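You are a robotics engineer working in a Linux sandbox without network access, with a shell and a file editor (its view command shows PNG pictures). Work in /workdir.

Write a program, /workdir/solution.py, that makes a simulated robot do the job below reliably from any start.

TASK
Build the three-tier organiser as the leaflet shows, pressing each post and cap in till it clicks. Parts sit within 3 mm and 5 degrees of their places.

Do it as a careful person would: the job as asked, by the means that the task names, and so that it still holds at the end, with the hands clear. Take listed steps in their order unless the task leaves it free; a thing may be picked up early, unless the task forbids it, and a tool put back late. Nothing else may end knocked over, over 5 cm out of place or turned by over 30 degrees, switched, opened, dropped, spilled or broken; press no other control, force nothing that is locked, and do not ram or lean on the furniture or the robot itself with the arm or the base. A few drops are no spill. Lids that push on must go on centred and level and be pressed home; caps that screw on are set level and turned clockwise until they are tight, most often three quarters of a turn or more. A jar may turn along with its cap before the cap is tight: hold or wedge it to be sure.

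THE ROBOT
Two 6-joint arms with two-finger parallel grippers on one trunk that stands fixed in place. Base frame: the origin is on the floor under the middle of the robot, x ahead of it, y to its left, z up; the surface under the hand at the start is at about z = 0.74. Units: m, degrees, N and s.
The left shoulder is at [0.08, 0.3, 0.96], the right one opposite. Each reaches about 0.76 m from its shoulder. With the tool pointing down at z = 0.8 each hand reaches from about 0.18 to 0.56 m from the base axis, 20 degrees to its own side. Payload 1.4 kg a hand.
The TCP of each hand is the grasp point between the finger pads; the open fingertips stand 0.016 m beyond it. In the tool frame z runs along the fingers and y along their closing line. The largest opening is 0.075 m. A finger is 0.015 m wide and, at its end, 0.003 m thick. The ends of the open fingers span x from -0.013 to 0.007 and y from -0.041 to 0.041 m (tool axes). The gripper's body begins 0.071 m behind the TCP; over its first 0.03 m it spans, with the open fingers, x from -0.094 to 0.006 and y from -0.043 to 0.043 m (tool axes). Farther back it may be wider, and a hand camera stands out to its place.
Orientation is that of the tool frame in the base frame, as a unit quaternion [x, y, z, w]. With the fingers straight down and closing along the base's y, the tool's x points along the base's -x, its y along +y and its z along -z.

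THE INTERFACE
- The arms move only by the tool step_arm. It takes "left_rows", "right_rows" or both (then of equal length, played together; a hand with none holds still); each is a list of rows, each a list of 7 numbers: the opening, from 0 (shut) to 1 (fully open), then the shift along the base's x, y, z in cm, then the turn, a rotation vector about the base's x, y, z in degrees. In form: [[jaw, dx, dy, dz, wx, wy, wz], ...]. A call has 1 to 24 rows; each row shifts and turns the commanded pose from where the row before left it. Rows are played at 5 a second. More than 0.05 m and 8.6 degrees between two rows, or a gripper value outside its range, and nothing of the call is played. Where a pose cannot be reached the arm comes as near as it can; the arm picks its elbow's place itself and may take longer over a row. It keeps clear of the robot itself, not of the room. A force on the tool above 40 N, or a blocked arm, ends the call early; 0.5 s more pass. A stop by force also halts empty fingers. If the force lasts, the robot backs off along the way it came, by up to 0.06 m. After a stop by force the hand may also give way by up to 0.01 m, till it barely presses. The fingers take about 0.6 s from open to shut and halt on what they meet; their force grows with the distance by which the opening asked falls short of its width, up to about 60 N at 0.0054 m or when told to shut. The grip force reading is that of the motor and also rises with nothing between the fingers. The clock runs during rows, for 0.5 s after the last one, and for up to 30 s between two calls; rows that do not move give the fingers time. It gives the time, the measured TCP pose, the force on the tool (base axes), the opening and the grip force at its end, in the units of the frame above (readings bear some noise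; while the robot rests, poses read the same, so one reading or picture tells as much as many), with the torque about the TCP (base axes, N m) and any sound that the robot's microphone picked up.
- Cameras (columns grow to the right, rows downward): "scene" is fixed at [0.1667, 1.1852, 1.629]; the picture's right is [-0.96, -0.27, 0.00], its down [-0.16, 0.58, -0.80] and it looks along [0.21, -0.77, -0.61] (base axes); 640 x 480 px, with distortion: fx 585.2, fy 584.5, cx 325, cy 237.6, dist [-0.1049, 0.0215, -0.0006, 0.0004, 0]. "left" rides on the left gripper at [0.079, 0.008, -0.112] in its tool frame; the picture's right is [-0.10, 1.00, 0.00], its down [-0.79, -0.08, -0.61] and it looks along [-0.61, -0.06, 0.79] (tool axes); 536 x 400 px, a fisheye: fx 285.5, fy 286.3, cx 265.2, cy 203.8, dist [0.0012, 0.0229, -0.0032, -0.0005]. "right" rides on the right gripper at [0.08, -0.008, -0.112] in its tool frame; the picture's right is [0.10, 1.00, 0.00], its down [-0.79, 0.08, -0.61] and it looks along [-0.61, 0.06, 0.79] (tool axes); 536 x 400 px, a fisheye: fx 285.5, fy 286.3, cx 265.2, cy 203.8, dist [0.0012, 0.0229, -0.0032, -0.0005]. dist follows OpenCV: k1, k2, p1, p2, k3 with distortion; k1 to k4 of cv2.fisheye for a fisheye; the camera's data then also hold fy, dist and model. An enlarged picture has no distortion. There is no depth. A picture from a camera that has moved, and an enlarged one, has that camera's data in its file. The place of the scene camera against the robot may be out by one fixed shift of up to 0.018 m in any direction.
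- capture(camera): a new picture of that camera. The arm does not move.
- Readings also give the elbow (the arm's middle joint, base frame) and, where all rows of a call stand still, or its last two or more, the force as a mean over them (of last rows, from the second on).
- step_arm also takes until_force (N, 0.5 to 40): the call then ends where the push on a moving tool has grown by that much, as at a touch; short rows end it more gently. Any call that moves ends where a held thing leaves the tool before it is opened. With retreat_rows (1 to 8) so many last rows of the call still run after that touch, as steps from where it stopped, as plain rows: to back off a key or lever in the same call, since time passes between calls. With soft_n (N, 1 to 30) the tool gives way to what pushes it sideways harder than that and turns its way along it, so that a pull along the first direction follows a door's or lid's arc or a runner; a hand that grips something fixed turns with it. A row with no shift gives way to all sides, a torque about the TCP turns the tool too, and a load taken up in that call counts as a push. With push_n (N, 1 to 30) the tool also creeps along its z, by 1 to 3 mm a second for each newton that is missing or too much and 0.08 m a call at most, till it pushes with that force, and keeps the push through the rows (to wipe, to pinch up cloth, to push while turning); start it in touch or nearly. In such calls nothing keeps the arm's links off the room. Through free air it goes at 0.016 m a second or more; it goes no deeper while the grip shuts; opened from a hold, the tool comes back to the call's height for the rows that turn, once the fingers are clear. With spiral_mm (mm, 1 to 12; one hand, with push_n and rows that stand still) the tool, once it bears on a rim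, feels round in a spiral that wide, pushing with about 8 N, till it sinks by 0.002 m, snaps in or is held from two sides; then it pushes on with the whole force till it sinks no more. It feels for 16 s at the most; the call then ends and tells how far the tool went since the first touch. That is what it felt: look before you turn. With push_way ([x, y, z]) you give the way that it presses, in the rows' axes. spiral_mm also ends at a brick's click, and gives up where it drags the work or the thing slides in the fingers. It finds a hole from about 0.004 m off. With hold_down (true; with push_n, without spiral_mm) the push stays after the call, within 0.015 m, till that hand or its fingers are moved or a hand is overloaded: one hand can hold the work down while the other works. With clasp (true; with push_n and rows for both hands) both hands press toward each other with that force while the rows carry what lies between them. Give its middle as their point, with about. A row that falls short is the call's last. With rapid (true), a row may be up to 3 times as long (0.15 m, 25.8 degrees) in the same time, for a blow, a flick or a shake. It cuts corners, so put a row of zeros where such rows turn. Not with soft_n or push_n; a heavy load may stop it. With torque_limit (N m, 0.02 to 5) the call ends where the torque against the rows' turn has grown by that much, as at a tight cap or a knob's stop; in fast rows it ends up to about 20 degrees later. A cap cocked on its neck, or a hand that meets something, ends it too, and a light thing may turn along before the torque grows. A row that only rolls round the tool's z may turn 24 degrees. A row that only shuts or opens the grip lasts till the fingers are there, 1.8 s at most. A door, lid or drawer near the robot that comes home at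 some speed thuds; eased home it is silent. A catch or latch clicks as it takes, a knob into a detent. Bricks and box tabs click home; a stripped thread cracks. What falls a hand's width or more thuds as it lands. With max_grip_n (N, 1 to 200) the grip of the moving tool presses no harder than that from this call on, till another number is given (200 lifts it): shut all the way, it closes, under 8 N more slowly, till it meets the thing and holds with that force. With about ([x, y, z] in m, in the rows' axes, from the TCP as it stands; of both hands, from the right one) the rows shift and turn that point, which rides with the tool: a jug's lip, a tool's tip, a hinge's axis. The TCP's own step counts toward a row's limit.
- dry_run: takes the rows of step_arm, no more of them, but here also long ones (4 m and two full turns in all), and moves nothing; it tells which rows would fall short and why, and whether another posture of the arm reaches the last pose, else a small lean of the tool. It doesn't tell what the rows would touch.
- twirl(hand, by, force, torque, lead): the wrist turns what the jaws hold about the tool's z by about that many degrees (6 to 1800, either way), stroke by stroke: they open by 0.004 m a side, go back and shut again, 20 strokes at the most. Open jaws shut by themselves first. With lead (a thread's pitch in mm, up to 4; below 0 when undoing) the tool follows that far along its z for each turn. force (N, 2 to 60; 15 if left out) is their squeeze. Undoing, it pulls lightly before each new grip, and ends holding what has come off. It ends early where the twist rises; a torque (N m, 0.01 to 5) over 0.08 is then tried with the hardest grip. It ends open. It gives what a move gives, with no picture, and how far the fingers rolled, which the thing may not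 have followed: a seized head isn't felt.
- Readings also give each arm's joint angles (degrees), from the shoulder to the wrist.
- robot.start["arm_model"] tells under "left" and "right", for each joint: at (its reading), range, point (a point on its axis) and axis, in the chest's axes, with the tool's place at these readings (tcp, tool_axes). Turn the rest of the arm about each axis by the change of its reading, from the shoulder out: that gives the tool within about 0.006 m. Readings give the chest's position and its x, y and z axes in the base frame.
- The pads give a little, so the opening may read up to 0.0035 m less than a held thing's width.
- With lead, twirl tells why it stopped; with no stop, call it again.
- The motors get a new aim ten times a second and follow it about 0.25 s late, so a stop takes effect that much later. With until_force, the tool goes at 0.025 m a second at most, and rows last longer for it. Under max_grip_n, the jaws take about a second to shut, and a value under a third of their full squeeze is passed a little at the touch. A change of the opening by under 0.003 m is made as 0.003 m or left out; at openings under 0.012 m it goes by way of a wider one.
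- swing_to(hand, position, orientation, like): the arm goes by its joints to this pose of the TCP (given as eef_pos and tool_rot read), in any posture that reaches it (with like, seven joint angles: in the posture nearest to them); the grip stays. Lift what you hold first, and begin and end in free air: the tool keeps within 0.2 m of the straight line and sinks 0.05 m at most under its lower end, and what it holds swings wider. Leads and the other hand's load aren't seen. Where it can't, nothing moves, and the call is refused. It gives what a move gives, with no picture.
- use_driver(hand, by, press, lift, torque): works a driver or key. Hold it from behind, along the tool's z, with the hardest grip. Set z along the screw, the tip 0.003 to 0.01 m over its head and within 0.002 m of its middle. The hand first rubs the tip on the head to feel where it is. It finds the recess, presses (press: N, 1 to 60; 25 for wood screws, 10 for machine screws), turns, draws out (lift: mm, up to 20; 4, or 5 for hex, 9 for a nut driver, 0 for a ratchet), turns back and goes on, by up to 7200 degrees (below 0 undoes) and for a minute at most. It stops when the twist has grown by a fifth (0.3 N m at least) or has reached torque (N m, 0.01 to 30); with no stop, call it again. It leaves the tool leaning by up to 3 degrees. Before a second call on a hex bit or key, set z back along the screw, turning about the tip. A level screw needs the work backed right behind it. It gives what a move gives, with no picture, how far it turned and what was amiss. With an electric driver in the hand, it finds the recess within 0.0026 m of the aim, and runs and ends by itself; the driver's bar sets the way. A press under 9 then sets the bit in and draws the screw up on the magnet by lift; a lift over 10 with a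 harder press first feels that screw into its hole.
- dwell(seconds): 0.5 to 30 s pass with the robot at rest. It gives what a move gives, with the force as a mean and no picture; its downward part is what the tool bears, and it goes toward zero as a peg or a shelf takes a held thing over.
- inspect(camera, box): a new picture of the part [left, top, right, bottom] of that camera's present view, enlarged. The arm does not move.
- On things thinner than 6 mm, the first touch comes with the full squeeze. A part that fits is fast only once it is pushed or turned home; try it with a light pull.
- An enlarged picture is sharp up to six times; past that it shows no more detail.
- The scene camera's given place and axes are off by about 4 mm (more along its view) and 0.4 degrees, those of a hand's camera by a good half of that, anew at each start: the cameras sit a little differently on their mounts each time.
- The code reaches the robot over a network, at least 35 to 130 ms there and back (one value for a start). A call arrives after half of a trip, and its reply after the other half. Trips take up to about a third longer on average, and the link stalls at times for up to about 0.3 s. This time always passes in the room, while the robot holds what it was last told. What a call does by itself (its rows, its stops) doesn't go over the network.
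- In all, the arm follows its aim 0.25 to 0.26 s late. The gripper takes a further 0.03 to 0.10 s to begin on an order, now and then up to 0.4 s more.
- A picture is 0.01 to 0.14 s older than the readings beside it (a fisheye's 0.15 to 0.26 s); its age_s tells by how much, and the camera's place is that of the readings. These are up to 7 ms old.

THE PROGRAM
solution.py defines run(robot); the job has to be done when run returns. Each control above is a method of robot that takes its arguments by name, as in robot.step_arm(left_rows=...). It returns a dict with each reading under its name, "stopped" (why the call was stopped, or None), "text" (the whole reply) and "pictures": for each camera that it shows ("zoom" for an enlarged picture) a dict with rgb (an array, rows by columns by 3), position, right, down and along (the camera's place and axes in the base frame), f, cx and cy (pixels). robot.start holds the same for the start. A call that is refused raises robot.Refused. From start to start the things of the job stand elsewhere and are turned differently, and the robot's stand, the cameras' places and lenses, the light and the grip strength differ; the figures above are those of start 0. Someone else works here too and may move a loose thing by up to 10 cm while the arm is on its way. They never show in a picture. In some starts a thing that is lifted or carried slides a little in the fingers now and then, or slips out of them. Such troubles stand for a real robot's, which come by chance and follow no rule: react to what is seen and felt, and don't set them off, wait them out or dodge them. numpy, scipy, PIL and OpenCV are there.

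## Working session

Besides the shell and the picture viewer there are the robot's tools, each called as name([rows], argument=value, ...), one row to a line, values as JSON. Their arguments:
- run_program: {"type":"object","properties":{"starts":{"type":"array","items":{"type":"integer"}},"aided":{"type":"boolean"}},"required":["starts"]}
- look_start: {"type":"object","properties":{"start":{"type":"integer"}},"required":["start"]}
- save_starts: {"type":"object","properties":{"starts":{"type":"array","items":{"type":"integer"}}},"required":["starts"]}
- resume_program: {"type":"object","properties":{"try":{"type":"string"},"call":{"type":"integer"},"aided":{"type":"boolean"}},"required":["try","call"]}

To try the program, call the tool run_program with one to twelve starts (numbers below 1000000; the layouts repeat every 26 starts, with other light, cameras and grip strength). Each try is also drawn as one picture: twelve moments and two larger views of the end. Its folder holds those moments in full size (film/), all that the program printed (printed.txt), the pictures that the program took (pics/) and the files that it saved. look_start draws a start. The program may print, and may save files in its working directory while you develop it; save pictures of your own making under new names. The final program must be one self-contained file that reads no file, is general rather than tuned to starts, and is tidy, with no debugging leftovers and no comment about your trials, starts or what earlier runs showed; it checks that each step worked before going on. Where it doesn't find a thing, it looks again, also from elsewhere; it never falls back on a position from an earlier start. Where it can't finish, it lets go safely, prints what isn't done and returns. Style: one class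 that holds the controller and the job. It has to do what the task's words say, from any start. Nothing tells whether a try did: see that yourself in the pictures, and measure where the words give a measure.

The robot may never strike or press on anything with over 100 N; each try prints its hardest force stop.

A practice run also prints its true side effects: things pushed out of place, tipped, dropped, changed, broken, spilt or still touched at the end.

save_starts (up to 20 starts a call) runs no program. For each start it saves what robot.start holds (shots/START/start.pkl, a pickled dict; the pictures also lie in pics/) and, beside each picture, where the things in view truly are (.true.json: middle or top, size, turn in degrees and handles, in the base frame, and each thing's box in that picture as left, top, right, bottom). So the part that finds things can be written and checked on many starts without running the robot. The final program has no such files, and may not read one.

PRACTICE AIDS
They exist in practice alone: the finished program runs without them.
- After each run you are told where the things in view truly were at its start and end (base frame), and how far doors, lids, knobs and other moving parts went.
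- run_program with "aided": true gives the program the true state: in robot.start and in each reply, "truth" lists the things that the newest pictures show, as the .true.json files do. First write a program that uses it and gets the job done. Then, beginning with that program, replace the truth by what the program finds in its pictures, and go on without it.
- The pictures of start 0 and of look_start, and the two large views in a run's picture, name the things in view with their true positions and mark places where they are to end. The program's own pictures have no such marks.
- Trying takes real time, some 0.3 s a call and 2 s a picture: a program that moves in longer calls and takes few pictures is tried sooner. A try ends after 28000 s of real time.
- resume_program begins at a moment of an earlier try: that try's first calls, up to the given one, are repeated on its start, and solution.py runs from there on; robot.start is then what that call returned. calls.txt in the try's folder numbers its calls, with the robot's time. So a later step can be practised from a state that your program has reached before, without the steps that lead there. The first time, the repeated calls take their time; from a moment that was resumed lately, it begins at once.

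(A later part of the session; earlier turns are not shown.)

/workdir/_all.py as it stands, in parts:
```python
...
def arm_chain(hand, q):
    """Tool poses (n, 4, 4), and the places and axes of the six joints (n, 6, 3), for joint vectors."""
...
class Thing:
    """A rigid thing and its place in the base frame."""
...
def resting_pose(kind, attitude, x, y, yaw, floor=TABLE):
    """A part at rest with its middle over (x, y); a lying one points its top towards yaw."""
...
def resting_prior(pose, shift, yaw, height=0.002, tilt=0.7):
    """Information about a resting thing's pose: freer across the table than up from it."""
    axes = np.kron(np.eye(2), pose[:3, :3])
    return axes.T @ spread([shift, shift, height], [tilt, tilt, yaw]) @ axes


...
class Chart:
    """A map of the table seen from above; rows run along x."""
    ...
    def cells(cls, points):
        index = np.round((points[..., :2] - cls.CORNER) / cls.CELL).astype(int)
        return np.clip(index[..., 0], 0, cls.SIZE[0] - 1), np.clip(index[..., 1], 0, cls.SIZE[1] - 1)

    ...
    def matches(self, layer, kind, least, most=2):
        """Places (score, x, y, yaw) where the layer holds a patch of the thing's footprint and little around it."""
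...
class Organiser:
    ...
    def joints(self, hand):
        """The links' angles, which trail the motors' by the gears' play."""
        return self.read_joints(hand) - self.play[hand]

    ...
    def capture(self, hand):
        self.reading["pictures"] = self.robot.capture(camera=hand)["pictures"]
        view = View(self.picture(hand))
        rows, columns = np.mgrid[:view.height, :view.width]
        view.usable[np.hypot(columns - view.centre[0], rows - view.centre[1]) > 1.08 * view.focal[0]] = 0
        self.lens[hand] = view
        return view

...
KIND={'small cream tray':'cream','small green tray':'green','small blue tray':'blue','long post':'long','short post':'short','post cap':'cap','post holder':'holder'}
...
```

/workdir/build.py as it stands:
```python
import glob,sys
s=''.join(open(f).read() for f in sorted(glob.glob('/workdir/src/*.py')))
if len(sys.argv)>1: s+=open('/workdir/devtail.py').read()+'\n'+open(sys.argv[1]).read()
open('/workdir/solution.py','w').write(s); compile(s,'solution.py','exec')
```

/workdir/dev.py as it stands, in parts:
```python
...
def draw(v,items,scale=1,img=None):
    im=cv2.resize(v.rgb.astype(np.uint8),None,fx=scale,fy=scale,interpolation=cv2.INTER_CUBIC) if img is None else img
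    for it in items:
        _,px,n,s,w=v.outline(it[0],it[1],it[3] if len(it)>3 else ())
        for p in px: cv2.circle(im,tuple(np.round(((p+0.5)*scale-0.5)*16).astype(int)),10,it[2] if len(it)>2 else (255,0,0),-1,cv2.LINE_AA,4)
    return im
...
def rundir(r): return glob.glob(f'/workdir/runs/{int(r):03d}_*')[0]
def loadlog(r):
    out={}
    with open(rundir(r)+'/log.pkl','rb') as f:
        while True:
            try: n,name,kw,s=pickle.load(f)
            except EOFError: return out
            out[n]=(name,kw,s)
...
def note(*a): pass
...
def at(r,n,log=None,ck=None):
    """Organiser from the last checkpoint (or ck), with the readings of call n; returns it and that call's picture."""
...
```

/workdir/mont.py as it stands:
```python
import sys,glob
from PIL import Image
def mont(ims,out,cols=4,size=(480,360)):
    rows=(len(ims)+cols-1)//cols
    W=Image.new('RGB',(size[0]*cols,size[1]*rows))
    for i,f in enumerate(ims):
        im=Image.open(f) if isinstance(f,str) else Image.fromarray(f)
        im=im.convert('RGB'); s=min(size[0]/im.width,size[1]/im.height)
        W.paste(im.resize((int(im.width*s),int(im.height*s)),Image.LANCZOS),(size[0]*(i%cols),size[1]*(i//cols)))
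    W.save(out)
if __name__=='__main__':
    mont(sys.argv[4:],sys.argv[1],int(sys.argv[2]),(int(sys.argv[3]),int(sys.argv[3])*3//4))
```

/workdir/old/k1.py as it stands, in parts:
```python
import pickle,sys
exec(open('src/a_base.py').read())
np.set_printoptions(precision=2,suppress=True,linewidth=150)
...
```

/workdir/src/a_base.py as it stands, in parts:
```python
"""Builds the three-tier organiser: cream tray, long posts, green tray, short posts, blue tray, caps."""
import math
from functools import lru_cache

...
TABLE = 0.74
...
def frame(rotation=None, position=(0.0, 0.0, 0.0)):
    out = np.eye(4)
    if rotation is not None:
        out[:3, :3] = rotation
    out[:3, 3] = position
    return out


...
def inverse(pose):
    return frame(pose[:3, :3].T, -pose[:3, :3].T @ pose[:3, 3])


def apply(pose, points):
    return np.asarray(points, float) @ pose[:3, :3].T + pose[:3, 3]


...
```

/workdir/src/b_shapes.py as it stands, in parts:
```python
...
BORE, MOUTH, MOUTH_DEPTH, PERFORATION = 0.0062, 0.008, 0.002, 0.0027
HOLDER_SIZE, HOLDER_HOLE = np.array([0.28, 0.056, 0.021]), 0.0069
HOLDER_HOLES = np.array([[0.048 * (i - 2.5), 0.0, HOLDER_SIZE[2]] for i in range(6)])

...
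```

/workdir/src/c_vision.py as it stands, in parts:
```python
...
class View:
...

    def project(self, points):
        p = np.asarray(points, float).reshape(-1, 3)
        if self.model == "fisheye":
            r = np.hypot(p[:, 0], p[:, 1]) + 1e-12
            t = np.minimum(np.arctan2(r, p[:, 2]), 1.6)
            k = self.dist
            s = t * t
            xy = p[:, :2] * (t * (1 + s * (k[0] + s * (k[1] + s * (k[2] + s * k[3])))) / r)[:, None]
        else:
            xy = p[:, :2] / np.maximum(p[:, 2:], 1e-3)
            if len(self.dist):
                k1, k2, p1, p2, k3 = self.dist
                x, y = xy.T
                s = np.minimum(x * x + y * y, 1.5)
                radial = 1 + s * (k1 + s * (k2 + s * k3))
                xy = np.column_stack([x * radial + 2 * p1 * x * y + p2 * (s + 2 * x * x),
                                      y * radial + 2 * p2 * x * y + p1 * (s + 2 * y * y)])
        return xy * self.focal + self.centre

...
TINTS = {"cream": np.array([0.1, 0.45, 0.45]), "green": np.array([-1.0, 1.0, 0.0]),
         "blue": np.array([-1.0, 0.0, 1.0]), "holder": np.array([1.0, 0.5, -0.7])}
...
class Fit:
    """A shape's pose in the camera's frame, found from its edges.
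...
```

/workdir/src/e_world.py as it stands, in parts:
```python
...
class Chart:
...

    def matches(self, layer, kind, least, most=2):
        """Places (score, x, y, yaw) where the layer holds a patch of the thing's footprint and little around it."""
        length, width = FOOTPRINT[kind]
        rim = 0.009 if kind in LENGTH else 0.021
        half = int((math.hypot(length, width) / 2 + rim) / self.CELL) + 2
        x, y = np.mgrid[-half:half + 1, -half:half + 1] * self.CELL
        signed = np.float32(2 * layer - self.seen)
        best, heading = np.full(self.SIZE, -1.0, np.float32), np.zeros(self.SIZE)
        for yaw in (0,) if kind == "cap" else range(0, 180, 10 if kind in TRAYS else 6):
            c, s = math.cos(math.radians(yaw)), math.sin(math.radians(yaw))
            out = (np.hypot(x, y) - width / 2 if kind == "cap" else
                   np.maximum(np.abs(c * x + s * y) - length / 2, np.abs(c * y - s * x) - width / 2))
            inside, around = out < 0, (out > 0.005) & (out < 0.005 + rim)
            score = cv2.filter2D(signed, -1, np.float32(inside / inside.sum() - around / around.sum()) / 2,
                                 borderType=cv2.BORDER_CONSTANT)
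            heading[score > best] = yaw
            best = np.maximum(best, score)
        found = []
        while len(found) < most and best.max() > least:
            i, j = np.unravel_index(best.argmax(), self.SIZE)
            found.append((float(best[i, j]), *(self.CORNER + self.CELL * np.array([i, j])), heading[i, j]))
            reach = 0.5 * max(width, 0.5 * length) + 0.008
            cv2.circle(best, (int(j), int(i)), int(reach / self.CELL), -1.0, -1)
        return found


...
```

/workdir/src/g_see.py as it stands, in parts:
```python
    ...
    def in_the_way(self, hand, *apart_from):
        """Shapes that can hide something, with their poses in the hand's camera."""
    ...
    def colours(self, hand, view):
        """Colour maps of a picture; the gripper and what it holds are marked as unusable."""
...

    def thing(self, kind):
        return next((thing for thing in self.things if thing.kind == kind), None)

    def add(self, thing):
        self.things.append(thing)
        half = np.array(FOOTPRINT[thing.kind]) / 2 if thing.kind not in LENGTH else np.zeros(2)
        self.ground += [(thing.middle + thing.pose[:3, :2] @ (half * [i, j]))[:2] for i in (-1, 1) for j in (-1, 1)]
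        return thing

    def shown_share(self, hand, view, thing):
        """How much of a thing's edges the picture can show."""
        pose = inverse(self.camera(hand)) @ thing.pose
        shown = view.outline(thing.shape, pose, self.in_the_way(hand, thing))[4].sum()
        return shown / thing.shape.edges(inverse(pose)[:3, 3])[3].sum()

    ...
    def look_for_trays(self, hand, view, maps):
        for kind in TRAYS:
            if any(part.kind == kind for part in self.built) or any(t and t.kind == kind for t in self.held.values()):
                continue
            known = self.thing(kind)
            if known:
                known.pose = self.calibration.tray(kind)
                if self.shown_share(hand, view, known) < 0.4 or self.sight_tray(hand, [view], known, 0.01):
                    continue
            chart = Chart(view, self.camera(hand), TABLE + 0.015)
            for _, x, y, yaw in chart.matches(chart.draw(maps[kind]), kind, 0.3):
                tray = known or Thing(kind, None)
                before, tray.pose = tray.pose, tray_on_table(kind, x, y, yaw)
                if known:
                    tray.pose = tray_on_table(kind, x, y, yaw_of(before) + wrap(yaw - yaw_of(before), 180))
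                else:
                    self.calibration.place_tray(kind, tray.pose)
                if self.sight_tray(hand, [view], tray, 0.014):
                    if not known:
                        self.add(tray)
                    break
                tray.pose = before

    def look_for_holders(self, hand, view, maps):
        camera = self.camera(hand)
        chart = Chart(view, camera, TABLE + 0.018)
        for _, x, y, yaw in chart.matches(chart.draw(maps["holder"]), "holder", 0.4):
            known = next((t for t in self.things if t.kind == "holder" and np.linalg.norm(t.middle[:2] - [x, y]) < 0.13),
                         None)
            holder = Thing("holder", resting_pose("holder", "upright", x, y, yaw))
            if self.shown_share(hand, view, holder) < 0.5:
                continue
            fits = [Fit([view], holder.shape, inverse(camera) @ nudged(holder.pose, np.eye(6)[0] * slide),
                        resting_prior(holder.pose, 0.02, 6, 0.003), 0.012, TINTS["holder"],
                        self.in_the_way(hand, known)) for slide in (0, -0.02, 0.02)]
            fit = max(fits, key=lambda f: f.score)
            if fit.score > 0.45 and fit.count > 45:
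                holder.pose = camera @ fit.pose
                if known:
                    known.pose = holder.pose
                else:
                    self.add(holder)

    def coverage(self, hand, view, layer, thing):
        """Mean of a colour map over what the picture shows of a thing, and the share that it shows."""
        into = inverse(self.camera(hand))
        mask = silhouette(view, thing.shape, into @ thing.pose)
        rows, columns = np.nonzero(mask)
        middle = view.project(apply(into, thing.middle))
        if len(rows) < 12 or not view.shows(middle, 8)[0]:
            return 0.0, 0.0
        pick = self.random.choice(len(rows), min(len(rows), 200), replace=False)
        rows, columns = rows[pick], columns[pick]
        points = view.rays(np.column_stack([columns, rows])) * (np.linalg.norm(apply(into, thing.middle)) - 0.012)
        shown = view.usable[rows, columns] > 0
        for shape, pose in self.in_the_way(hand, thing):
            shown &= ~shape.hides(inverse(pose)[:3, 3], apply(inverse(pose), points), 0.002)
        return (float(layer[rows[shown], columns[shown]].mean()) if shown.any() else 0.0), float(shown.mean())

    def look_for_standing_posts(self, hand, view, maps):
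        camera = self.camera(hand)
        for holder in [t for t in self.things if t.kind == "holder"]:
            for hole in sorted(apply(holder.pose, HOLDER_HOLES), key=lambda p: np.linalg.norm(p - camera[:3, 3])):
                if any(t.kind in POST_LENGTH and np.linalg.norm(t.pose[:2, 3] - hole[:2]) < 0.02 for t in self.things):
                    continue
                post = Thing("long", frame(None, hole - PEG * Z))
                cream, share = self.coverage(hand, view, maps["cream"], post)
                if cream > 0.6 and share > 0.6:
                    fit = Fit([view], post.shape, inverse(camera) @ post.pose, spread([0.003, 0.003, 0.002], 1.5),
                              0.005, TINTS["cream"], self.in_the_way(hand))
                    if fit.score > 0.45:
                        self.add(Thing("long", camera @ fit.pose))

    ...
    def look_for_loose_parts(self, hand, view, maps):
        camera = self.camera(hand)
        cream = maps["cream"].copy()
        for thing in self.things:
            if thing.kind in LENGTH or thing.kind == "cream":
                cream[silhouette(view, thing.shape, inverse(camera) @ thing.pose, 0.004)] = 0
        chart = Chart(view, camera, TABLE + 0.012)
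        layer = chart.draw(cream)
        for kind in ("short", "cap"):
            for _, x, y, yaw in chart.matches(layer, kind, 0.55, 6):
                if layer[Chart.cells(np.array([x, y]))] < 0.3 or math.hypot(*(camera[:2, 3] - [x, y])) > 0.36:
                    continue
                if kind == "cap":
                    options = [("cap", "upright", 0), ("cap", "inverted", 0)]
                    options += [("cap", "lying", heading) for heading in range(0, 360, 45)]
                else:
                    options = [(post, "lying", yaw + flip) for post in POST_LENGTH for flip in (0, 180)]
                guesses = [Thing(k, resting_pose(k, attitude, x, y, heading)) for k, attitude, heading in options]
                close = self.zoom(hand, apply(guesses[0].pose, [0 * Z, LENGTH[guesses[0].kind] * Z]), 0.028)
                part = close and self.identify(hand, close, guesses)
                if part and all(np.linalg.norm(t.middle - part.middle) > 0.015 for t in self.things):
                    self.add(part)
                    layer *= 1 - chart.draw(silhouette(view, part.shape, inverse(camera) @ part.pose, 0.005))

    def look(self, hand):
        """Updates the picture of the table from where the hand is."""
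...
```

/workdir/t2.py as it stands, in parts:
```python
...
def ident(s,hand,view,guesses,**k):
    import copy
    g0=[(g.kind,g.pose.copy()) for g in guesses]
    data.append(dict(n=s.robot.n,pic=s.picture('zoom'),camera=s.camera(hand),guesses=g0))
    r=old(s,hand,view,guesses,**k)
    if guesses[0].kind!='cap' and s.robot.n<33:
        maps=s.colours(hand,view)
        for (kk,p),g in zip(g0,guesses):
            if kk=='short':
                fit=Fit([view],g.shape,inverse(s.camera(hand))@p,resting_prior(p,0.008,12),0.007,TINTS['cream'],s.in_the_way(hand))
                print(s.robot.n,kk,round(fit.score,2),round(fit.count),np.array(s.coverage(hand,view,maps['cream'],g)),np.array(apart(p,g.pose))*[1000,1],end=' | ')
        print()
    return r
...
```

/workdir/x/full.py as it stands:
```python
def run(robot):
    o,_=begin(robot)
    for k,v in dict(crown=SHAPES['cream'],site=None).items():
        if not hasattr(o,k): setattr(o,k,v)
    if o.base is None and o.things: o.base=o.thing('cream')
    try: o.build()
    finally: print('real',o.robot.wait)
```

View /workdir/pics/a.png

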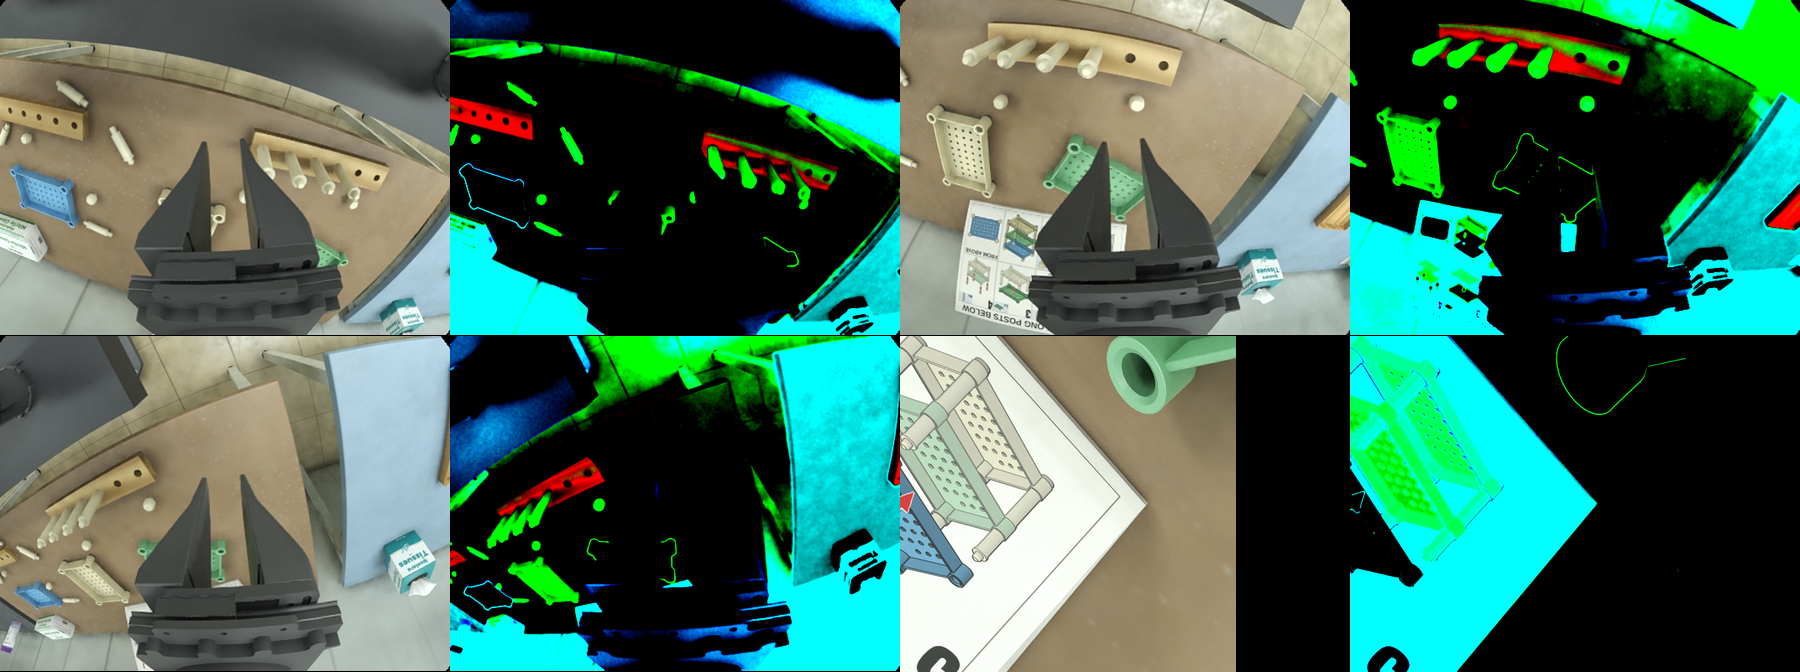

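```bash
cd /workdir && python3 - <<'EOF'
import re
p='src/g_see.py'; s=open(p).read()
a=s.index("    def look_for_holders"); b=s.index("    def coverage")
s=s[:a]+'''    def look_for_holders(self, hand, view, maps):
        """The holes give a holder's place up to their pitch; its ends settle the rest."""
        camera = self.camera(hand)
        chart = Chart(view, camera, TABLE + 0.018)
        layer = chart.draw(np.maximum(maps["holder"], 0.6 * (1 - maps["bare"])))
        posts = cv2.morphologyEx(np.uint8(maps["cream"] > 0.5), cv2.MORPH_OPEN, np.ones((5, 5)))
        clear = view.without(cv2.dilate(posts, np.ones((3, 3))))
        patch = np.array([(x, y, 0) for x in (0.008, 0.014, 0.02) for y in (-0.018, -0.012, 0.012, 0.018)])

        def ends(pose):
            return sum(side * (2 * layer - chart.seen)[Chart.cells(apply(pose, end * (0.14 * X - side * patch)))].mean()
                       for end in (-1, 1) for side in (-1, 1))

        for _, x, y, yaw in chart.matches(layer, "holder", 0.3, 3):
            holder = Thing("holder", resting_pose("holder", "upright", x, y, yaw))
            known = next((t for t in self.all("holder") if np.linalg.norm(t.middle - holder.middle) < 0.16), None)
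            if self.shown_share(hand, view, holder, known) < 0.5 or self.coverage(hand, view, maps["holder"], holder,
                                                                                 known)[0] < 0.15:
                continue

            def fitted(pose, reach):
                return Fit([clear], holder.shape, inverse(camera) @ pose, resting_prior(pose, 0.02, 6, 0.003), reach,
                           TINTS["holder"], self.in_the_way(hand, known))

            fit = max((fitted(holder.pose @ frame(None, slide * X), 0.012) for slide in (0, -0.016, 0.016)),
                      key=lambda f: f.score)
            pose = max((camera @ fit.pose @ frame(None, i * HOLDER_PITCH * X) for i in range(-2, 3)), key=ends)
            fit = fitted(pose, 0.005)
            note("holder", x, y, yaw, round(fit.score, 2), round(fit.count), round(ends(pose), 2), (camera @ fit.pose)[:3, 3] * 1000)
            if fit.score > 0.45 and fit.count > 45 and ends(pose) > 1.0:
                (known or self.add(holder)).pose = camera @ fit.pose

'''+s[b:]
s=s.replace('''    def thing(self, kind):
        return next((thing for thing in self.things if thing.kind == kind), None)
''','''    def all(self, kind):
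        return [thing for thing in self.things if thing.kind == kind]

    def thing(self, kind):
        return next(iter(self.all(kind)), None)
''')
s=s.replace('''    def shown_share(self, hand, view, thing):''','''    def shown_share(self, hand, view, thing, twin=None):''')
s=s.replace('''self.in_the_way(hand, thing))[4].sum()''','''self.in_the_way(hand, thing, twin))[4].sum()''')
s=s.replace('''    def coverage(self, hand, view, layer, thing):''','''    def coverage(self, hand, view, layer, thing, twin=None):''')
s=s.replace('''        for shape, pose in self.in_the_way(hand, thing):
            shown &=''','''        for shape, pose in self.in_the_way(hand, thing, twin):
            shown &=''')
s=s.replace('for holder in [t for t in self.things if t.kind == "holder"]:','for holder in self.all("holder"):')
open(p,'w').write(s)
p='src/b_shapes.py'; s=open(p).read()
s=s.replace('''HOLDER_SIZE, HOLDER_HOLE = np.array([0.28, 0.056, 0.021]), 0.0069
HOLDER_HOLES = np.array([[0.048 * (i - 2.5)''','''HOLDER_SIZE, HOLDER_HOLE, HOLDER_PITCH = np.array([0.28, 0.056, 0.021]), 0.0069, 0.048
HOLDER_HOLES = np.array([[HOLDER_PITCH * (i - 2.5)''')
open(p,'w').write(s)
p='src/c_vision.py'; s=open(p).read()
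s=s.replace('''    def project(self, points):''','''    def without(self, mask):
        other = copy.copy(self)
        other.usable = self.usable * (mask == 0)
        return other

    def project(self, points):''')
open(p,'w').write(s)
p='src/a_base.py'; s=open(p).read()
s=s.replace("import math\n","import copy\nimport math\n")
open(p,'w').write(s)
EOF
cat > t10.py <<'EOF'
# re-run look() on the captures of a run's survey, offline (zooms are cut from the capture)
from dev import *
import dev
r=int(sys.argv[1]); log=loadlog(r)
dev.note=lambda *a: print('  ',*a)
end=int(sorted(glob.glob(rundir(r)+'/ck_*.pkl'))[0][-8:-4])
things=None
for n,(name,kw,_) in log.items():
    if name=='capture' and n<=end:
        o,v=at(r,n,log); h=kw['camera']
        if things is None: things=[t for t in o.things if t.kind not in('holder','long')]
        o.things=things
        rows, columns = np.mgrid[:v.height, :v.width]
        v.usable[np.hypot(columns - v.centre[0], rows - v.centre[1]) > 1.08 * v.focal[0]] = 0
        maps=o.colours(h,v)
        if not maps: continue
        print(n,h); t=time.time()
        o.look_for_holders(h,v,maps); o.look_for_standing_posts(h,v,maps); print('   posts',len(o.all('long')),round(time.time()-t,1))
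EOF
python3 t10.py 14
```

```text
8 right
   posts 0 0.3
14 right
   holder 0.279 0.20099999999999996 96.0 0.6 138 1.19 [273.29 224.36 739.54]
   posts 0 0.3
19 right
   posts 0 0.3
24 right
   holder 0.28200000000000003 0.21899999999999997 96.0 0.61 97 1.44 [275.91 221.28 740.28]
   holder 0.276 0.29700000000000004 90.0 0.61 98 1.57 [275.9  221.38 740.13]
   posts 3 0.4
30 right
   holder 0.324 -0.357 90.0 0.83 193 1.7 [ 330.08 -366.05  735.55]
   holder 0.276 0.21899999999999997 96.0 0.69 96 2.97 [276.04 222.71 738.11]
   holder 0.327 -0.43499999999999994 90.0 0.83 193 1.7 [ 330.14 -366.16  735.43]
   posts 3 0.5
40 right
   holder 0.327 -0.36299999999999993 90.0 0.85 203 2.75 [ 330.39 -365.02  736.41]
   holder 0.327 -0.2819999999999999 90.0 0.85 203 2.75 [ 330.42 -365.04  736.37]
   holder 0.327 -0.44399999999999995 90.0 0.85 203 2.75 [ 330.42 -365.05  736.34]
   posts 3 0.5
45 right
   posts 3 0.3
49 right
   holder 0.32999999999999996 -0.36299999999999993 90.0 0.85 204 2.18 [ 331.12 -362.48  737.07]
   holder 0.32999999999999996 -0.2819999999999999 90.0 0.85 203 2.18 [ 331.11 -362.48  737.07]
   holder 0.32999999999999996 -0.44399999999999995 90.0 0.85 203 2.18 [ 331.09 -362.49  737.14]
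   posts 3 0.6
55 right
   holder 0.327 -0.36299999999999993 90.0 0.82 172 2.9 [ 331.07 -362.42  736.99]
   holder 0.327 -0.2819999999999999 90.0 0.82 172 2.9 [ 330.95 -362.51  737.17]
   holder 0.324 -0.44099999999999995 90.0 0.82 172 2.9 [ 331.   -362.49  737.13]
   posts 3 0.5
62 left
   posts 3 0.3
64 left
   posts 3 0.3
67 left
   posts 3 0.3
69 left
   holder 0.324 -0.36 90.0 0.81 193 1.96 [ 325.19 -372.44  738.66]
   holder 0.324 -0.2789999999999999 90.0 0.81 194 1.96 [ 325.06 -371.82  739.07]
   holder 0.324 -0.44099999999999995 90.0 0.81 193 1.89 [ 325.3  -372.82  738.4 ]
   posts 3 0.5
71 left
   holder 0.324 -0.351 90.0 0.83 164 1.23 [ 326.34 -369.37  736.7 ]
   holder 0.324 -0.2699999999999999 90.0 0.83 164 1.15 [ 326.33 -369.27  736.77]
   holder 0.321 -0.42899999999999994 90.0 0.83 164 1.23 [ 326.33 -369.32  736.74]
   posts 3 0.5
82 left
   holder 0.28500000000000003 0.17700000000000016 96.0 0.82 77 1.02 [281.15 219.71 737.93]
   holder 0.279 0.255 96.0 0.82 75 1.02 [281.16 219.71 737.92]
   posts 4 0.4
92 left
   posts 4 0.3
96 left
   posts 4 0.3
104 left
   holder 0.28200000000000003 0.22499999999999998 96.0 0.82 92 2.23 [281.05 218.06 738.6 ]
   holder 0.273 0.30300000000000005 96.0 0.82 92 2.33 [280.86 218.4  739.07]
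   posts 4 0.4
```

```bash
cd /workdir && python3 - <<'EOF'
p='src/g_see.py'; s=open(p).read()
s=s.replace('''        for _, x, y, yaw in chart.matches(layer, "holder", 0.3, 3):''','''        for _, x, y, yaw in chart.matches(layer, "holder", 0.3, 3, 0.13):''')
s=s.replace('''            note("holder", x, y, yaw, round(fit.score, 2), round(fit.count), round(ends(pose), 2), (camera @ fit.pose)[:3, 3] * 1000)\n''','')
open(p,'w').write(s)
p='src/e_world.py'; s=open(p).read()
s=s.replace("def matches(self, layer, kind, least, most=2):","def matches(self, layer, kind, least, most, spacing):")
s=s.replace('''            reach = 0.5 * max(width, 0.5 * length) + 0.008
            cv2.circle(best, (int(j), int(i)), int(reach / self.CELL), -1.0, -1)''','''            cv2.circle(best, (int(j), int(i)), int(spacing / self.CELL), -1.0, -1)''')
open(p,'w').write(s)
p='src/g_see.py'; s=open(p).read()
s=s.replace("chart.matches(chart.draw(maps[kind]), kind, 0.3)","chart.matches(chart.draw(maps[kind]), kind, 0.3, 2, 0.07)")
s=s.replace("chart.matches(layer, kind, 0.55, 6)","chart.matches(layer, kind, 0.55, 6, 0.02 if kind == \"cap\" else 0.028)")
open(p,'w').write(s)
EOF
python3 build.py x/full.py
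```

```text
(no output)
```

run_program(starts=[1], aided=true)

```text
start 1: the program crashed; ended at 658 s after 492 calls; force stops 0; side effects: rk short0 is still touched; picture: runs/015_start1/film.png
truly, at the start (base frame, m): small cream tray middle [0.527, 0.002, 0.759], turned 177.0 degrees; small green tray middle [0.533, 0.299, 0.755], turned 68.0 degrees; small blue tray middle [0.551, -0.377, 0.755], turned -89.0 degrees; long post middle [0.282, 0.243, 0.8], turned -87.0 degrees; long post middle [0.284, 0.195, 0.8], turned -87.0 degrees; long post middle [0.286, 0.147, 0.8], turned -87.0 degrees; long post middle [0.288, 0.099, 0.8], turned -87.0 degrees; short post middle [0.606, -0.217, 0.75], turned 78.0 degrees; short post middle [0.406, -0.496, 0.75], turned 143.0 degrees; short post middle [0.271, -0.264, 0.75], turned 64.0 degrees; short post middle [0.353, -0.148, 0.75], turned -144.0 degrees; post cap middle [0.391, 0.1, 0.753], turned -104.0 degrees; post cap middle [0.347, 0.319, 0.753], turned -162.0 degrees; post cap middle [0.392, -0.4, 0.753], turned 167.0 degrees; post cap middle [0.503, -0.22, 0.753], turned -2.0 degrees; post holder middle [0.33, -0.37, 0.75], turned -90.0 degrees
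truly, at the end (base frame, m): small cream tray middle [0.358, 0.001, 0.759], turned -166.0 degrees; small green tray middle [0.358, 0.001, 0.873], turned 14.0 degrees; small blue tray middle [0.551, -0.377, 0.755], turned -89.0 degrees; long post middle [0.43, 0.076, 0.817], turned 79.0 degrees; long post middle [0.457, -0.031, 0.817], turned 72.0 degrees; long post middle [0.286, -0.074, 0.817], turned -92.0 degrees; long post middle [0.259, 0.033, 0.817], turned -101.0 degrees; short post middle [0.615, -0.218, 0.797], turned -4.0 degrees; short post middle [0.406, -0.496, 0.75], turned 143.0 degrees; short post middle [0.271, -0.264, 0.75], turned 64.0 degrees; short post middle [0.353, -0.148, 0.75], turned -144.0 degrees; post cap middle [0.435, -0.261, 0.753], turned -152.0 degrees; post cap middle [0.347, 0.319, 0.753], turned -162.0 degrees; post cap middle [0.392, -0.4, 0.753], turned 167.0 degrees; post cap middle [0.503, -0.22, 0.753], turned -2.0 degrees; post holder middle [0.33, -0.37, 0.75], turned -90.0 degrees
real 527.1827909946442
Traceback (most recent call last):
  File "solution.py", line 1949, in run
    try: o.build()
         ~~~~~~~^^
  File "solution.py", line 1846, in build
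    self.add_part(kind)
    ~~~~~~~~~~~~~^^^^^^
  File "solution.py", line 1831, in add_part
    self.pick(move)
    ~~~~~~~~~^^^^^^
  File "solution.py", line 1676, in pick
    raise Trouble(f"the {NAMES[part.kind]} is not in the fingers")
<run_path>.Trouble: the short post is not in the fingers
```

```bash
cd /workdir; grep -v -E "^(relocate|sight|settled|down)" runs/015_start1/notes.txt | cut -c1-150 | tail -120
```

```text
[ck 89 t=101] surveyed
site [0.35 0.  ] 14.999999999999998 1
transfer cap right cost 0.2 beta -24 pick [51. 52. 77. 26. 90. -4.] place [  7.  28. 123.   6.  92.  -2.]
width 0.0211 50.0
load cap 0.65 37 [-0.23 -0.05  0.62] [-0.1   0.03  0.06]
transfer cream right cost 0.6 beta -24 pick [ 31.  56.  69.  36. 105.  30.] place [ 41.  31. 115.  12. 102.  22.]
width 0.0025 49.7
load cream 0.73 442 [ 1.24 -0.08 -1.54] [-0.19 -0.24  0.07]
[ck 131 t=166] long
add long left cost 0.9 beta 48 pick [-16.  41. 114.  64.  57.  37.] place [ 52.  53.  78.  62. 136. -71.]
width 0.018 50.1
load long 0.7 86 [1.44 0.11 1.24] [-0.04  0.11 -0.01]
load long 0.68 83 [ 0.02  0.03 -0.1 ] [-0.01 -0.02 -0.  ]
load long 0.69 85 [-0.02 -0.02  0.09] [0.01 0.02 0.  ]
load long 0.69 84 [ 0.03  0.   -0.04] [-0.    0.01 -0.  ]
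audit true-est [-0.6  0.8  3.7] tilt 0
entry [-0.15  1.32 15.22]
height -3.1752086772307564 [-1.73  0.35]
9.0 p [420.7  69.4 837.1] F [-0.2  0.5  9.9]
13.0 p [420.4  69.4 835.6] F [ 1.4  0.9 13.7] heard: snap
[ck 187 t=240] long
add long left cost 1.0 beta 48 pick [ -4.  42. 111.  64.  55.  39.] place [ 57.  62.  61.  57. 137. -90.]
width 0.0178 49.8
load long 0.69 79 [-0.23  0.15 -0.76] [0.26 0.09 0.33]
load long 0.75 86 [-0.04 -0.06  0.06] [-0.26 -0.02 -0.31]
load long 0.72 83 [ 0.01  0.01 -0.03] [-0.03  0.01 -0.02]
audit true-est [ 1.4 -0.3  1.5] tilt 1
entry [-0.15 -0.41 15.35]
height -1.2271455811204701 [-2.93  0.44]
9.0 p [449.2 -31.3 838. ] F [ 3.9 -6.7  9.6]
13.0 p [448.8 -30.5 836.3] F [ 1.2 -2.7 13.6]
17.0 p [448.3 -30.5 834.7] F [ 0.5 -1.5 17. ] heard: snap
[ck 230 t=302] long
add long left cost 1.1 beta 48 pick [  7.  44. 106.  66.  54.  40.] place [38. 53. 79. 59. 42. 76.]
width 0.0177 50.3
load long 0.66 75 [ 0.12  0.21 -0.89] [ 0.3 -0.2  0.4]
load long 0.64 73 [ 0.01 -0.05  0.  ] [-0.2   0.01 -0.24]
load long 0.63 72 [-0.01 -0.   -0.03] [-0.08 -0.03 -0.09]
load long 0.63 72 [ 0.01 -0.02 -0.  ] [-0.04  0.03 -0.05]
audit true-est [-0.7 -1.5  1.8] tilt 0
entry [-0.63  0.42 12.37]
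height -2.549376003492143 [-0.11  1.95]
9.0 p [291.5 -68.9 838.6] F [-1.7  1.3 10.3]
13.0 p [291.8 -68.9 837.5] F [ 0.1  0.4 14.9]
17.0 p [292.  -68.9 835.9] F [-0.7  0.6 17.2] heard: snap
[ck 283 t=372] long
add long left cost 0.9 beta 48 pick [ 14.  45. 104.  62.  50.  49.] place [29. 47. 93. 69. 48. 51.]
width 0.0175 49.7
load long 0.56 65 [ 0.31  0.13 -0.86] [-0.06  0.06 -0.02]
load long 0.67 76 [-0.   -0.01  0.  ] [ 0.02 -0.    0.02]
load long 0.6 69 [-0.01  0.01 -0.01] [-0.02 -0.01 -0.01]
audit true-est [-1.4 -0.6  1.6] tilt 0
entry [ 3.58 -2.08 16.83]
height 1.6576104327639118 [0.54 0.56]
9.0 p [265.8  38.2 838.7] F [-6.5 -0.7  6.1] the left forearm leant on something, up to 8 N
13.0 p [266.2  38.1 837.9] F [-2.6 -2.7  9.5] the left forearm leant on something, up to 8 N
17.0 p [266.   38.4 837. ] F [-5.1 -0.9 14. ] the left forearm leant on something, up to 8 N
21.0 p [266.6  38.7 835.8] F [-9.7 -3.8 15.7] the left forearm leant on something, up to 21 N heard: snap
[ck 326 t=422] green
add green left cost 0.2 beta -0 pick [-8. 50. 84. 47. 90. 61.] place [35. 31. 86. 63. 88. 50.]
width 0.0025 50.1
load green 0.74 383 [ 1.36  0.1  -0.12] [ 0.01 -0.03  0.11]
load green 0.67 348 [ 0.05 -0.02 -0.26] [-0.13 -0.04 -0.03]
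audit true-est [ 0.2 -1.2  0.4] tilt 0
entry [-0.79 -0.06 15.24]
height -1.5135176520448823 [0.39 2.64]
poke right 0.0038704538360428975 [-0.07 -1.18 -0.25]
9.0 p [285.  -72.6 901.5] F [ 2.3  1.8 15.4]
13.0 p [285.  -72.4 901.1] F [ 2.5  1.  18.5]
17.0 p [284.6 -72.5 900.5] F [ 1.3  1.1 21.3]
21.0 p [284.8 -72.3 900.4] F [ 0.4  0.2 24.2]
25.0 p [284.3 -72.7 899.7] F [ 0.2 -0.7 28.1]
29.0 p [283.  -73.3 896.1] F [ 0.5 -0.7 29.9]
33.0 p [282.7 -73.3 895.6] F [ 0.3 -0.1 34.2]
False
poke left 0.5736473579007094 [-2.01 -0.09 -2.49]
9.0 p [423.1  75.8 899.2] F [ 1.5 -0.8 11.8]
13.0 p [422.7  76.2 898.5] F [ 1.9 -2.2 15.6]
17.0 p [422.3  76.6 897.6] F [ 1.3 -1.  19.9]
21.0 p [420.7  77.6 895.1] F [ 1.5 -1.2 22.3]
25.0 p [420.4  77.8 894.1] F [ 2.2  0.4 27.4]
29.0 p [419.5  78.2 890.3] F [ 2.2 -0.5 28.2]
33.0 p [419.2  78.1 889.7] F [ 1.2  0.1 32. ]
False
poke right 1.6055714866705224 [-0.57 -1.89 -5.25]
9.0 p [447.5 -28.3 896.6] F [-1.6  0.2 12.6]
13.0 p [447.3 -28.3 896.3] F [ 1.2  1.3 15.6]
17.0 p [446.8 -28.4 895.7] F [ 1.   0.2 19.1]
21.0 p [445.2 -29.7 893.1] F [ 1.4  0.1 24. ]
25.0 p [444.6 -29.9 889.8] F [ 1.1 -0.1 26.6]
29.0 p [444.1 -29.8 887.6] F [ 1.1 -1.  28.7]
33.0 p [443.6 -29.6 886.4] F [-1.2 -3.2 30.6]
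False
poke left 0.021760439656696606 [ 1.42 -0.73 -0.3 ]
9.0 p [258.5  34.4 901.4] F [-0.8 -0.5 10.7]
13.0 p [258.5  34.4 900.7] F [-1.6  1.9 14.9]
17.0 p [258.5  34.3 900.2] F [-0.8  1.8 18.1]
21.0 p [258.6  34.7 899.9] F [-1.1 -0.1 22.1]
25.0 p [258.2  35.1 899.2] F [-1.   0.1 27.6]
29.0 p [257.4  36.2 896.4] F [-0.6 -0.3 28.7]
33.0 p [257.6  36.4 894.4] F [-0.5 -0.6 32.7]
False
[ck 477 t=633] short
add short right cost 2.6 beta 48 pick [  0.  72.  44.  54.  53. -76.] place [ 18.  23. 109.  64.  46.  67.]
width 0.0173 50.2
load short 0.21 19 [-3.13  0.92 -0.29] [-0.19 -1.27  0.3 ]
```

View /workdir/runs/015_start1/film.png

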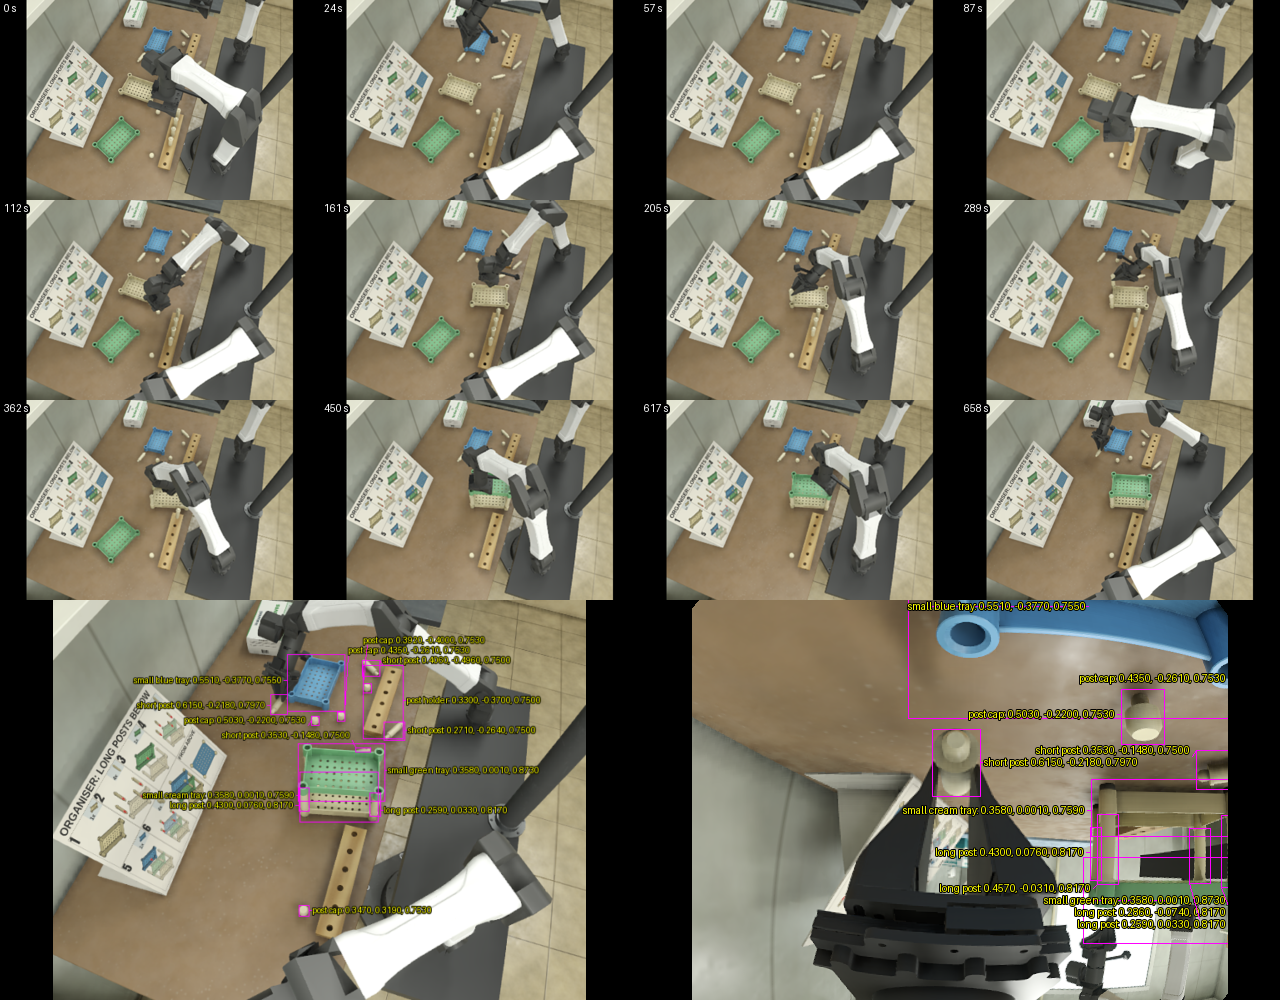

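```bash
cd /workdir && cat > t11.py <<'EOF'
from dev import *
r=int(sys.argv[1]); log=loadlog(r); a,b=int(sys.argv[2]),int(sys.argv[3]); want=sys.argv[4] if len(sys.argv)>4 else None
for n,(name,kw,s) in log.items():
    if not a<=n<=b: continue
    extra=[l for l in s['text'].split('\n') if not l.startswith(('left','right','chest','clock','picture','Picture'))] if name=='step_arm' else []
    tr=''
    if want and s.get('truth'):
        T=s['truth']; T=T['things'] if isinstance(T,dict) else T
        tr=[(t['centre'],t['tilt']) for t in T if KIND.get(t['name'])==want]
    if extra or tr: print(n,name,round(s.get('clock',0)),extra,tr)
EOF
python3 t11.py 15 284 326; python3 t11.py 15 326 480 green | head -40; ls runs/015_start1 runs/015_start1/film
```

```text
318 step_arm 409 ['the left forearm leant on something, up to 5 N'] 
319 step_arm 410 ['the left forearm leant on something, up to 8 N'] 
320 step_arm 412 ['the left forearm leant on something, up to 8 N'] 
321 step_arm 413 ['the left forearm leant on something, up to 8 N'] 
322 step_arm 414 ['the left forearm leant on something, up to 21 N', 'heard: snap'] 
323 step_arm 417 ['the left forearm leant on something, up to 21 N'] 
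324 step_arm 418 ['the left forearm leant on something, up to 13 N'] 
325 step_arm 420 ['the left forearm leant on something, up to 12 N'] 
326 step_arm 422 [] [([0.533, 0.299, 0.755], 0)]
327 step_arm 423 [] [([0.533, 0.299, 0.755], 0)]
328 step_arm 427 [] [([0.533, 0.299, 0.755], 0)]
329 capture 0 [] [([0.533, 0.299, 0.755], 0)]
330 step_arm 429 [] [([0.533, 0.299, 0.755], 0)]
331 step_arm 430 [] [([0.533, 0.299, 0.755], 0)]
332 step_arm 431 [] [([0.533, 0.299, 0.755], 0)]
333 capture 0 [] [([0.533, 0.299, 0.755], 0)]
334 step_arm 432 [] [([0.533, 0.299, 0.755], 0)]
335 step_arm 432 [] [([0.533, 0.299, 0.755], 0)]
336 step_arm 433 [] [([0.533, 0.299, 0.755], 0)]
337 step_arm 434 [] [([0.533, 0.299, 0.755], 0)]
338 step_arm 435 [] [([0.533, 0.299, 0.755], 0)]
339 step_arm 436 [] [([0.533, 0.299, 0.755], 0)]
340 step_arm 439 [] [([0.53, 0.301, 0.8], 1)]
341 inspect 0 [] [([0.53, 0.301, 0.8], 1)]
342 step_arm 444 [] [([0.378, -0.065, 0.914], 0)]
343 inspect 0 [] [([0.378, -0.065, 0.914], 0)]
344 capture 0 [] [([0.378, -0.065, 0.914], 0)]
345 step_arm 447 [] [([0.359, -0.002, 0.894], 1)]
346 step_arm 448 [] [([0.359, 0.0, 0.896], 1)]
347 step_arm 449 [] [([0.358, 0.0, 0.895], 0)]
348 step_arm 450 [] [([0.358, 0.0, 0.892], 0)]
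349 step_arm 451 [] [([0.357, 0.0, 0.891], 0)]
350 step_arm 452 [] [([0.358, 0.0, 0.889], 0)]
351 step_arm 454 [] [([0.359, 0.001, 0.876], 0)]
352 step_arm 455 [] [([0.359, 0.001, 0.874], 0)]
353 step_arm 457 [] [([0.359, 0.001, 0.873], 0)]
354 step_arm 459 [] [([0.359, 0.001, 0.873], 0)]
355 step_arm 464 [] [([0.359, 0.001, 0.873], 0)]
356 step_arm 466 [] [([0.359, 0.001, 0.873], 0)]
357 step_arm 471 [] [([0.359, 0.001, 0.873], 0)]
358 capture 0 [] [([0.359, 0.001, 0.873], 0)]
359 step_arm 472 [] [([0.359, 0.001, 0.873], 0)]
360 step_arm 474 [] [([0.359, 0.001, 0.873], 0)]
361 step_arm 474 [] [([0.359, 0.001, 0.873], 0)]
362 step_arm 476 [] [([0.359, 0.001, 0.873], 0)]
363 step_arm 476 [] [([0.359, 0.001, 0.873], 0)]
364 capture 0 [] [([0.359, 0.001, 0.873], 0)]
365 step_arm 478 [] [([0.359, 0.001, 0.873], 0)]
runs/015_start1:
calls.txt
ck_0089.pkl
ck_0131.pkl
ck_0187.pkl
ck_0230.pkl
ck_0283.pkl
ck_0326.pkl
ck_0477.pkl
film
film.png
log.pkl
notes.txt
pics
printed.txt
solution.py

runs/015_start1/film:
00_0s.png
01_24s.png
02_57s.png
03_87s.png
04_112s.png
05_161s.png
06_205s.png
07_289s.png
08_362s.png
09_450s.png
10_617s.png
11_658s.png
```

```bash
cd /workdir && cat > x/e.py <<'EOF'
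def run(robot):
    r=robot.capture(camera='scene'); robot.capture(camera='left'); robot.capture(camera='right')
    robot.inspect(camera='scene',box=[300,100,560,330])
EOF
python3 build.py x/e.py; python3 -c "
from dev import *
log=loadlog(15)
for n in (316,317,318,322,324):
    o,_=at(15,n,log); q=o.joints('left'); T,pl,ax=arm_chain('left',q); print(n,q,(pl[0]*1000).round(),T[0]*1000 if n==322 else '')
print(apply(o.camera('left'),[0,0,0]))
"
```

```text
316 [28.61 44.82 93.   70.17 47.65 50.52] [[  60.  300.  960.]
 [  78.  290.  960.]
 [ 241.  201. 1147.]
 [ 424.  101. 1006.]
 [ 394.  118.  941.]
 [ 394.  118.  941.]] 
317 [28.57 46.57 94.12 68.13 47.57 50.47] [[  60.  300.  960.]
 [  78.  290.  960.]
 [ 246.  199. 1142.]
 [ 423.  102.  990.]
 [ 392.  119.  925.]
 [ 392.  119.  925.]] 
318 [28.79 46.6  94.13 67.87 47.96 50.79] [[  60.  300.  960.]
 [  78.  290.  960.]
 [ 246.  198. 1141.]
 [ 422.  101.  990.]
 [ 391.  118.  925.]
 [ 391.  118.  925.]] 
322 [28.78 46.82 94.2  66.3  49.76 50.97] [[  60.  300.  960.]
 [  78.  290.  960.]
 [ 246.  198. 1141.]
 [ 422.  101.  988.]
 [ 392.  117.  922.]
 [ 392.  117.  922.]] [[-574.02 -537.19 -618.    264.44]
 [-361.33  843.44 -397.54   35.38]
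 [ 734.8    -4.89 -678.26  841.76]
 [   0.      0.      0.   1000.  ]]
324 [28.86 46.47 94.12 67.33 49.07 50.65] [[  60.  300.  960.]
 [  78.  290.  960.]
 [ 245.  198. 1142.]
 [ 422.  101.  991.]
 [ 392.  117.  925.]
 [ 392.  117.  925.]] 
[0.28 0.06 0.98]
```

resume_program(try="015_start1", call=322)

```text
start 1: the program ran to its end; ended at 414 s after 4 calls; force stops 0; side effects: rk long3 is still touched; rk long0 is still touched; picture: runs/016_start1/film.png
truly, at the start (base frame, m): small cream tray middle [0.527, 0.002, 0.759], turned 177.0 degrees; small green tray middle [0.533, 0.299, 0.755], turned 68.0 degrees; small blue tray middle [0.551, -0.377, 0.755], turned -89.0 degrees; long post middle [0.282, 0.243, 0.8], turned -87.0 degrees; long post middle [0.284, 0.195, 0.8], turned -87.0 degrees; long post middle [0.286, 0.147, 0.8], turned -87.0 degrees; long post middle [0.288, 0.099, 0.8], turned -87.0 degrees; short post middle [0.606, -0.217, 0.75], turned 78.0 degrees; short post middle [0.406, -0.496, 0.75], turned 143.0 degrees; short post middle [0.271, -0.264, 0.75], turned 64.0 degrees; short post middle [0.353, -0.148, 0.75], turned -144.0 degrees; post cap middle [0.391, 0.1, 0.753], turned -104.0 degrees; post cap middle [0.347, 0.319, 0.753], turned -162.0 degrees; post cap middle [0.392, -0.4, 0.753], turned 167.0 degrees; post cap middle [0.503, -0.22, 0.753], turned -2.0 degrees; post holder middle [0.33, -0.37, 0.75], turned -90.0 degrees
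truly, at the end (base frame, m): small cream tray middle [0.358, 0.001, 0.759], turned -166.0 degrees; small green tray middle [0.533, 0.299, 0.755], turned 68.0 degrees; small blue tray middle [0.551, -0.377, 0.755], turned -89.0 degrees; long post middle [0.43, 0.075, 0.817], turned 79.0 degrees; long post middle [0.457, -0.031, 0.817], turned 72.0 degrees; long post middle [0.286, -0.074, 0.817], turned -92.0 degrees; long post middle [0.26, 0.033, 0.817], turned -101.0 degrees; short post middle [0.606, -0.217, 0.75], turned 78.0 degrees; short post middle [0.406, -0.496, 0.75], turned 143.0 degrees; short post middle [0.271, -0.264, 0.75], turned 64.0 degrees; short post middle [0.353, -0.148, 0.75], turned -144.0 degrees; post cap middle [0.435, -0.261, 0.753], turned -152.0 degrees; post cap middle [0.347, 0.319, 0.753], turned -162.0 degrees; post cap middle [0.392, -0.4, 0.753], turned 167.0 degrees; post cap middle [0.503, -0.22, 0.753], turned -2.0 degrees; post holder middle [0.283, 0.219, 0.75], turned -87.0 degrees
```

```bash
cd /workdir && ls runs/016_start1/pics | tail -12; python3 mont.py pics/a.png 2 640 $(ls runs/016_start1/pics/*.png | tail -4)
```

```text
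364_scene.json
364_scene.png
365_left.json
365_left.png
366_right.json
366_right.png
367_zoom.json
367_zoom.png
```

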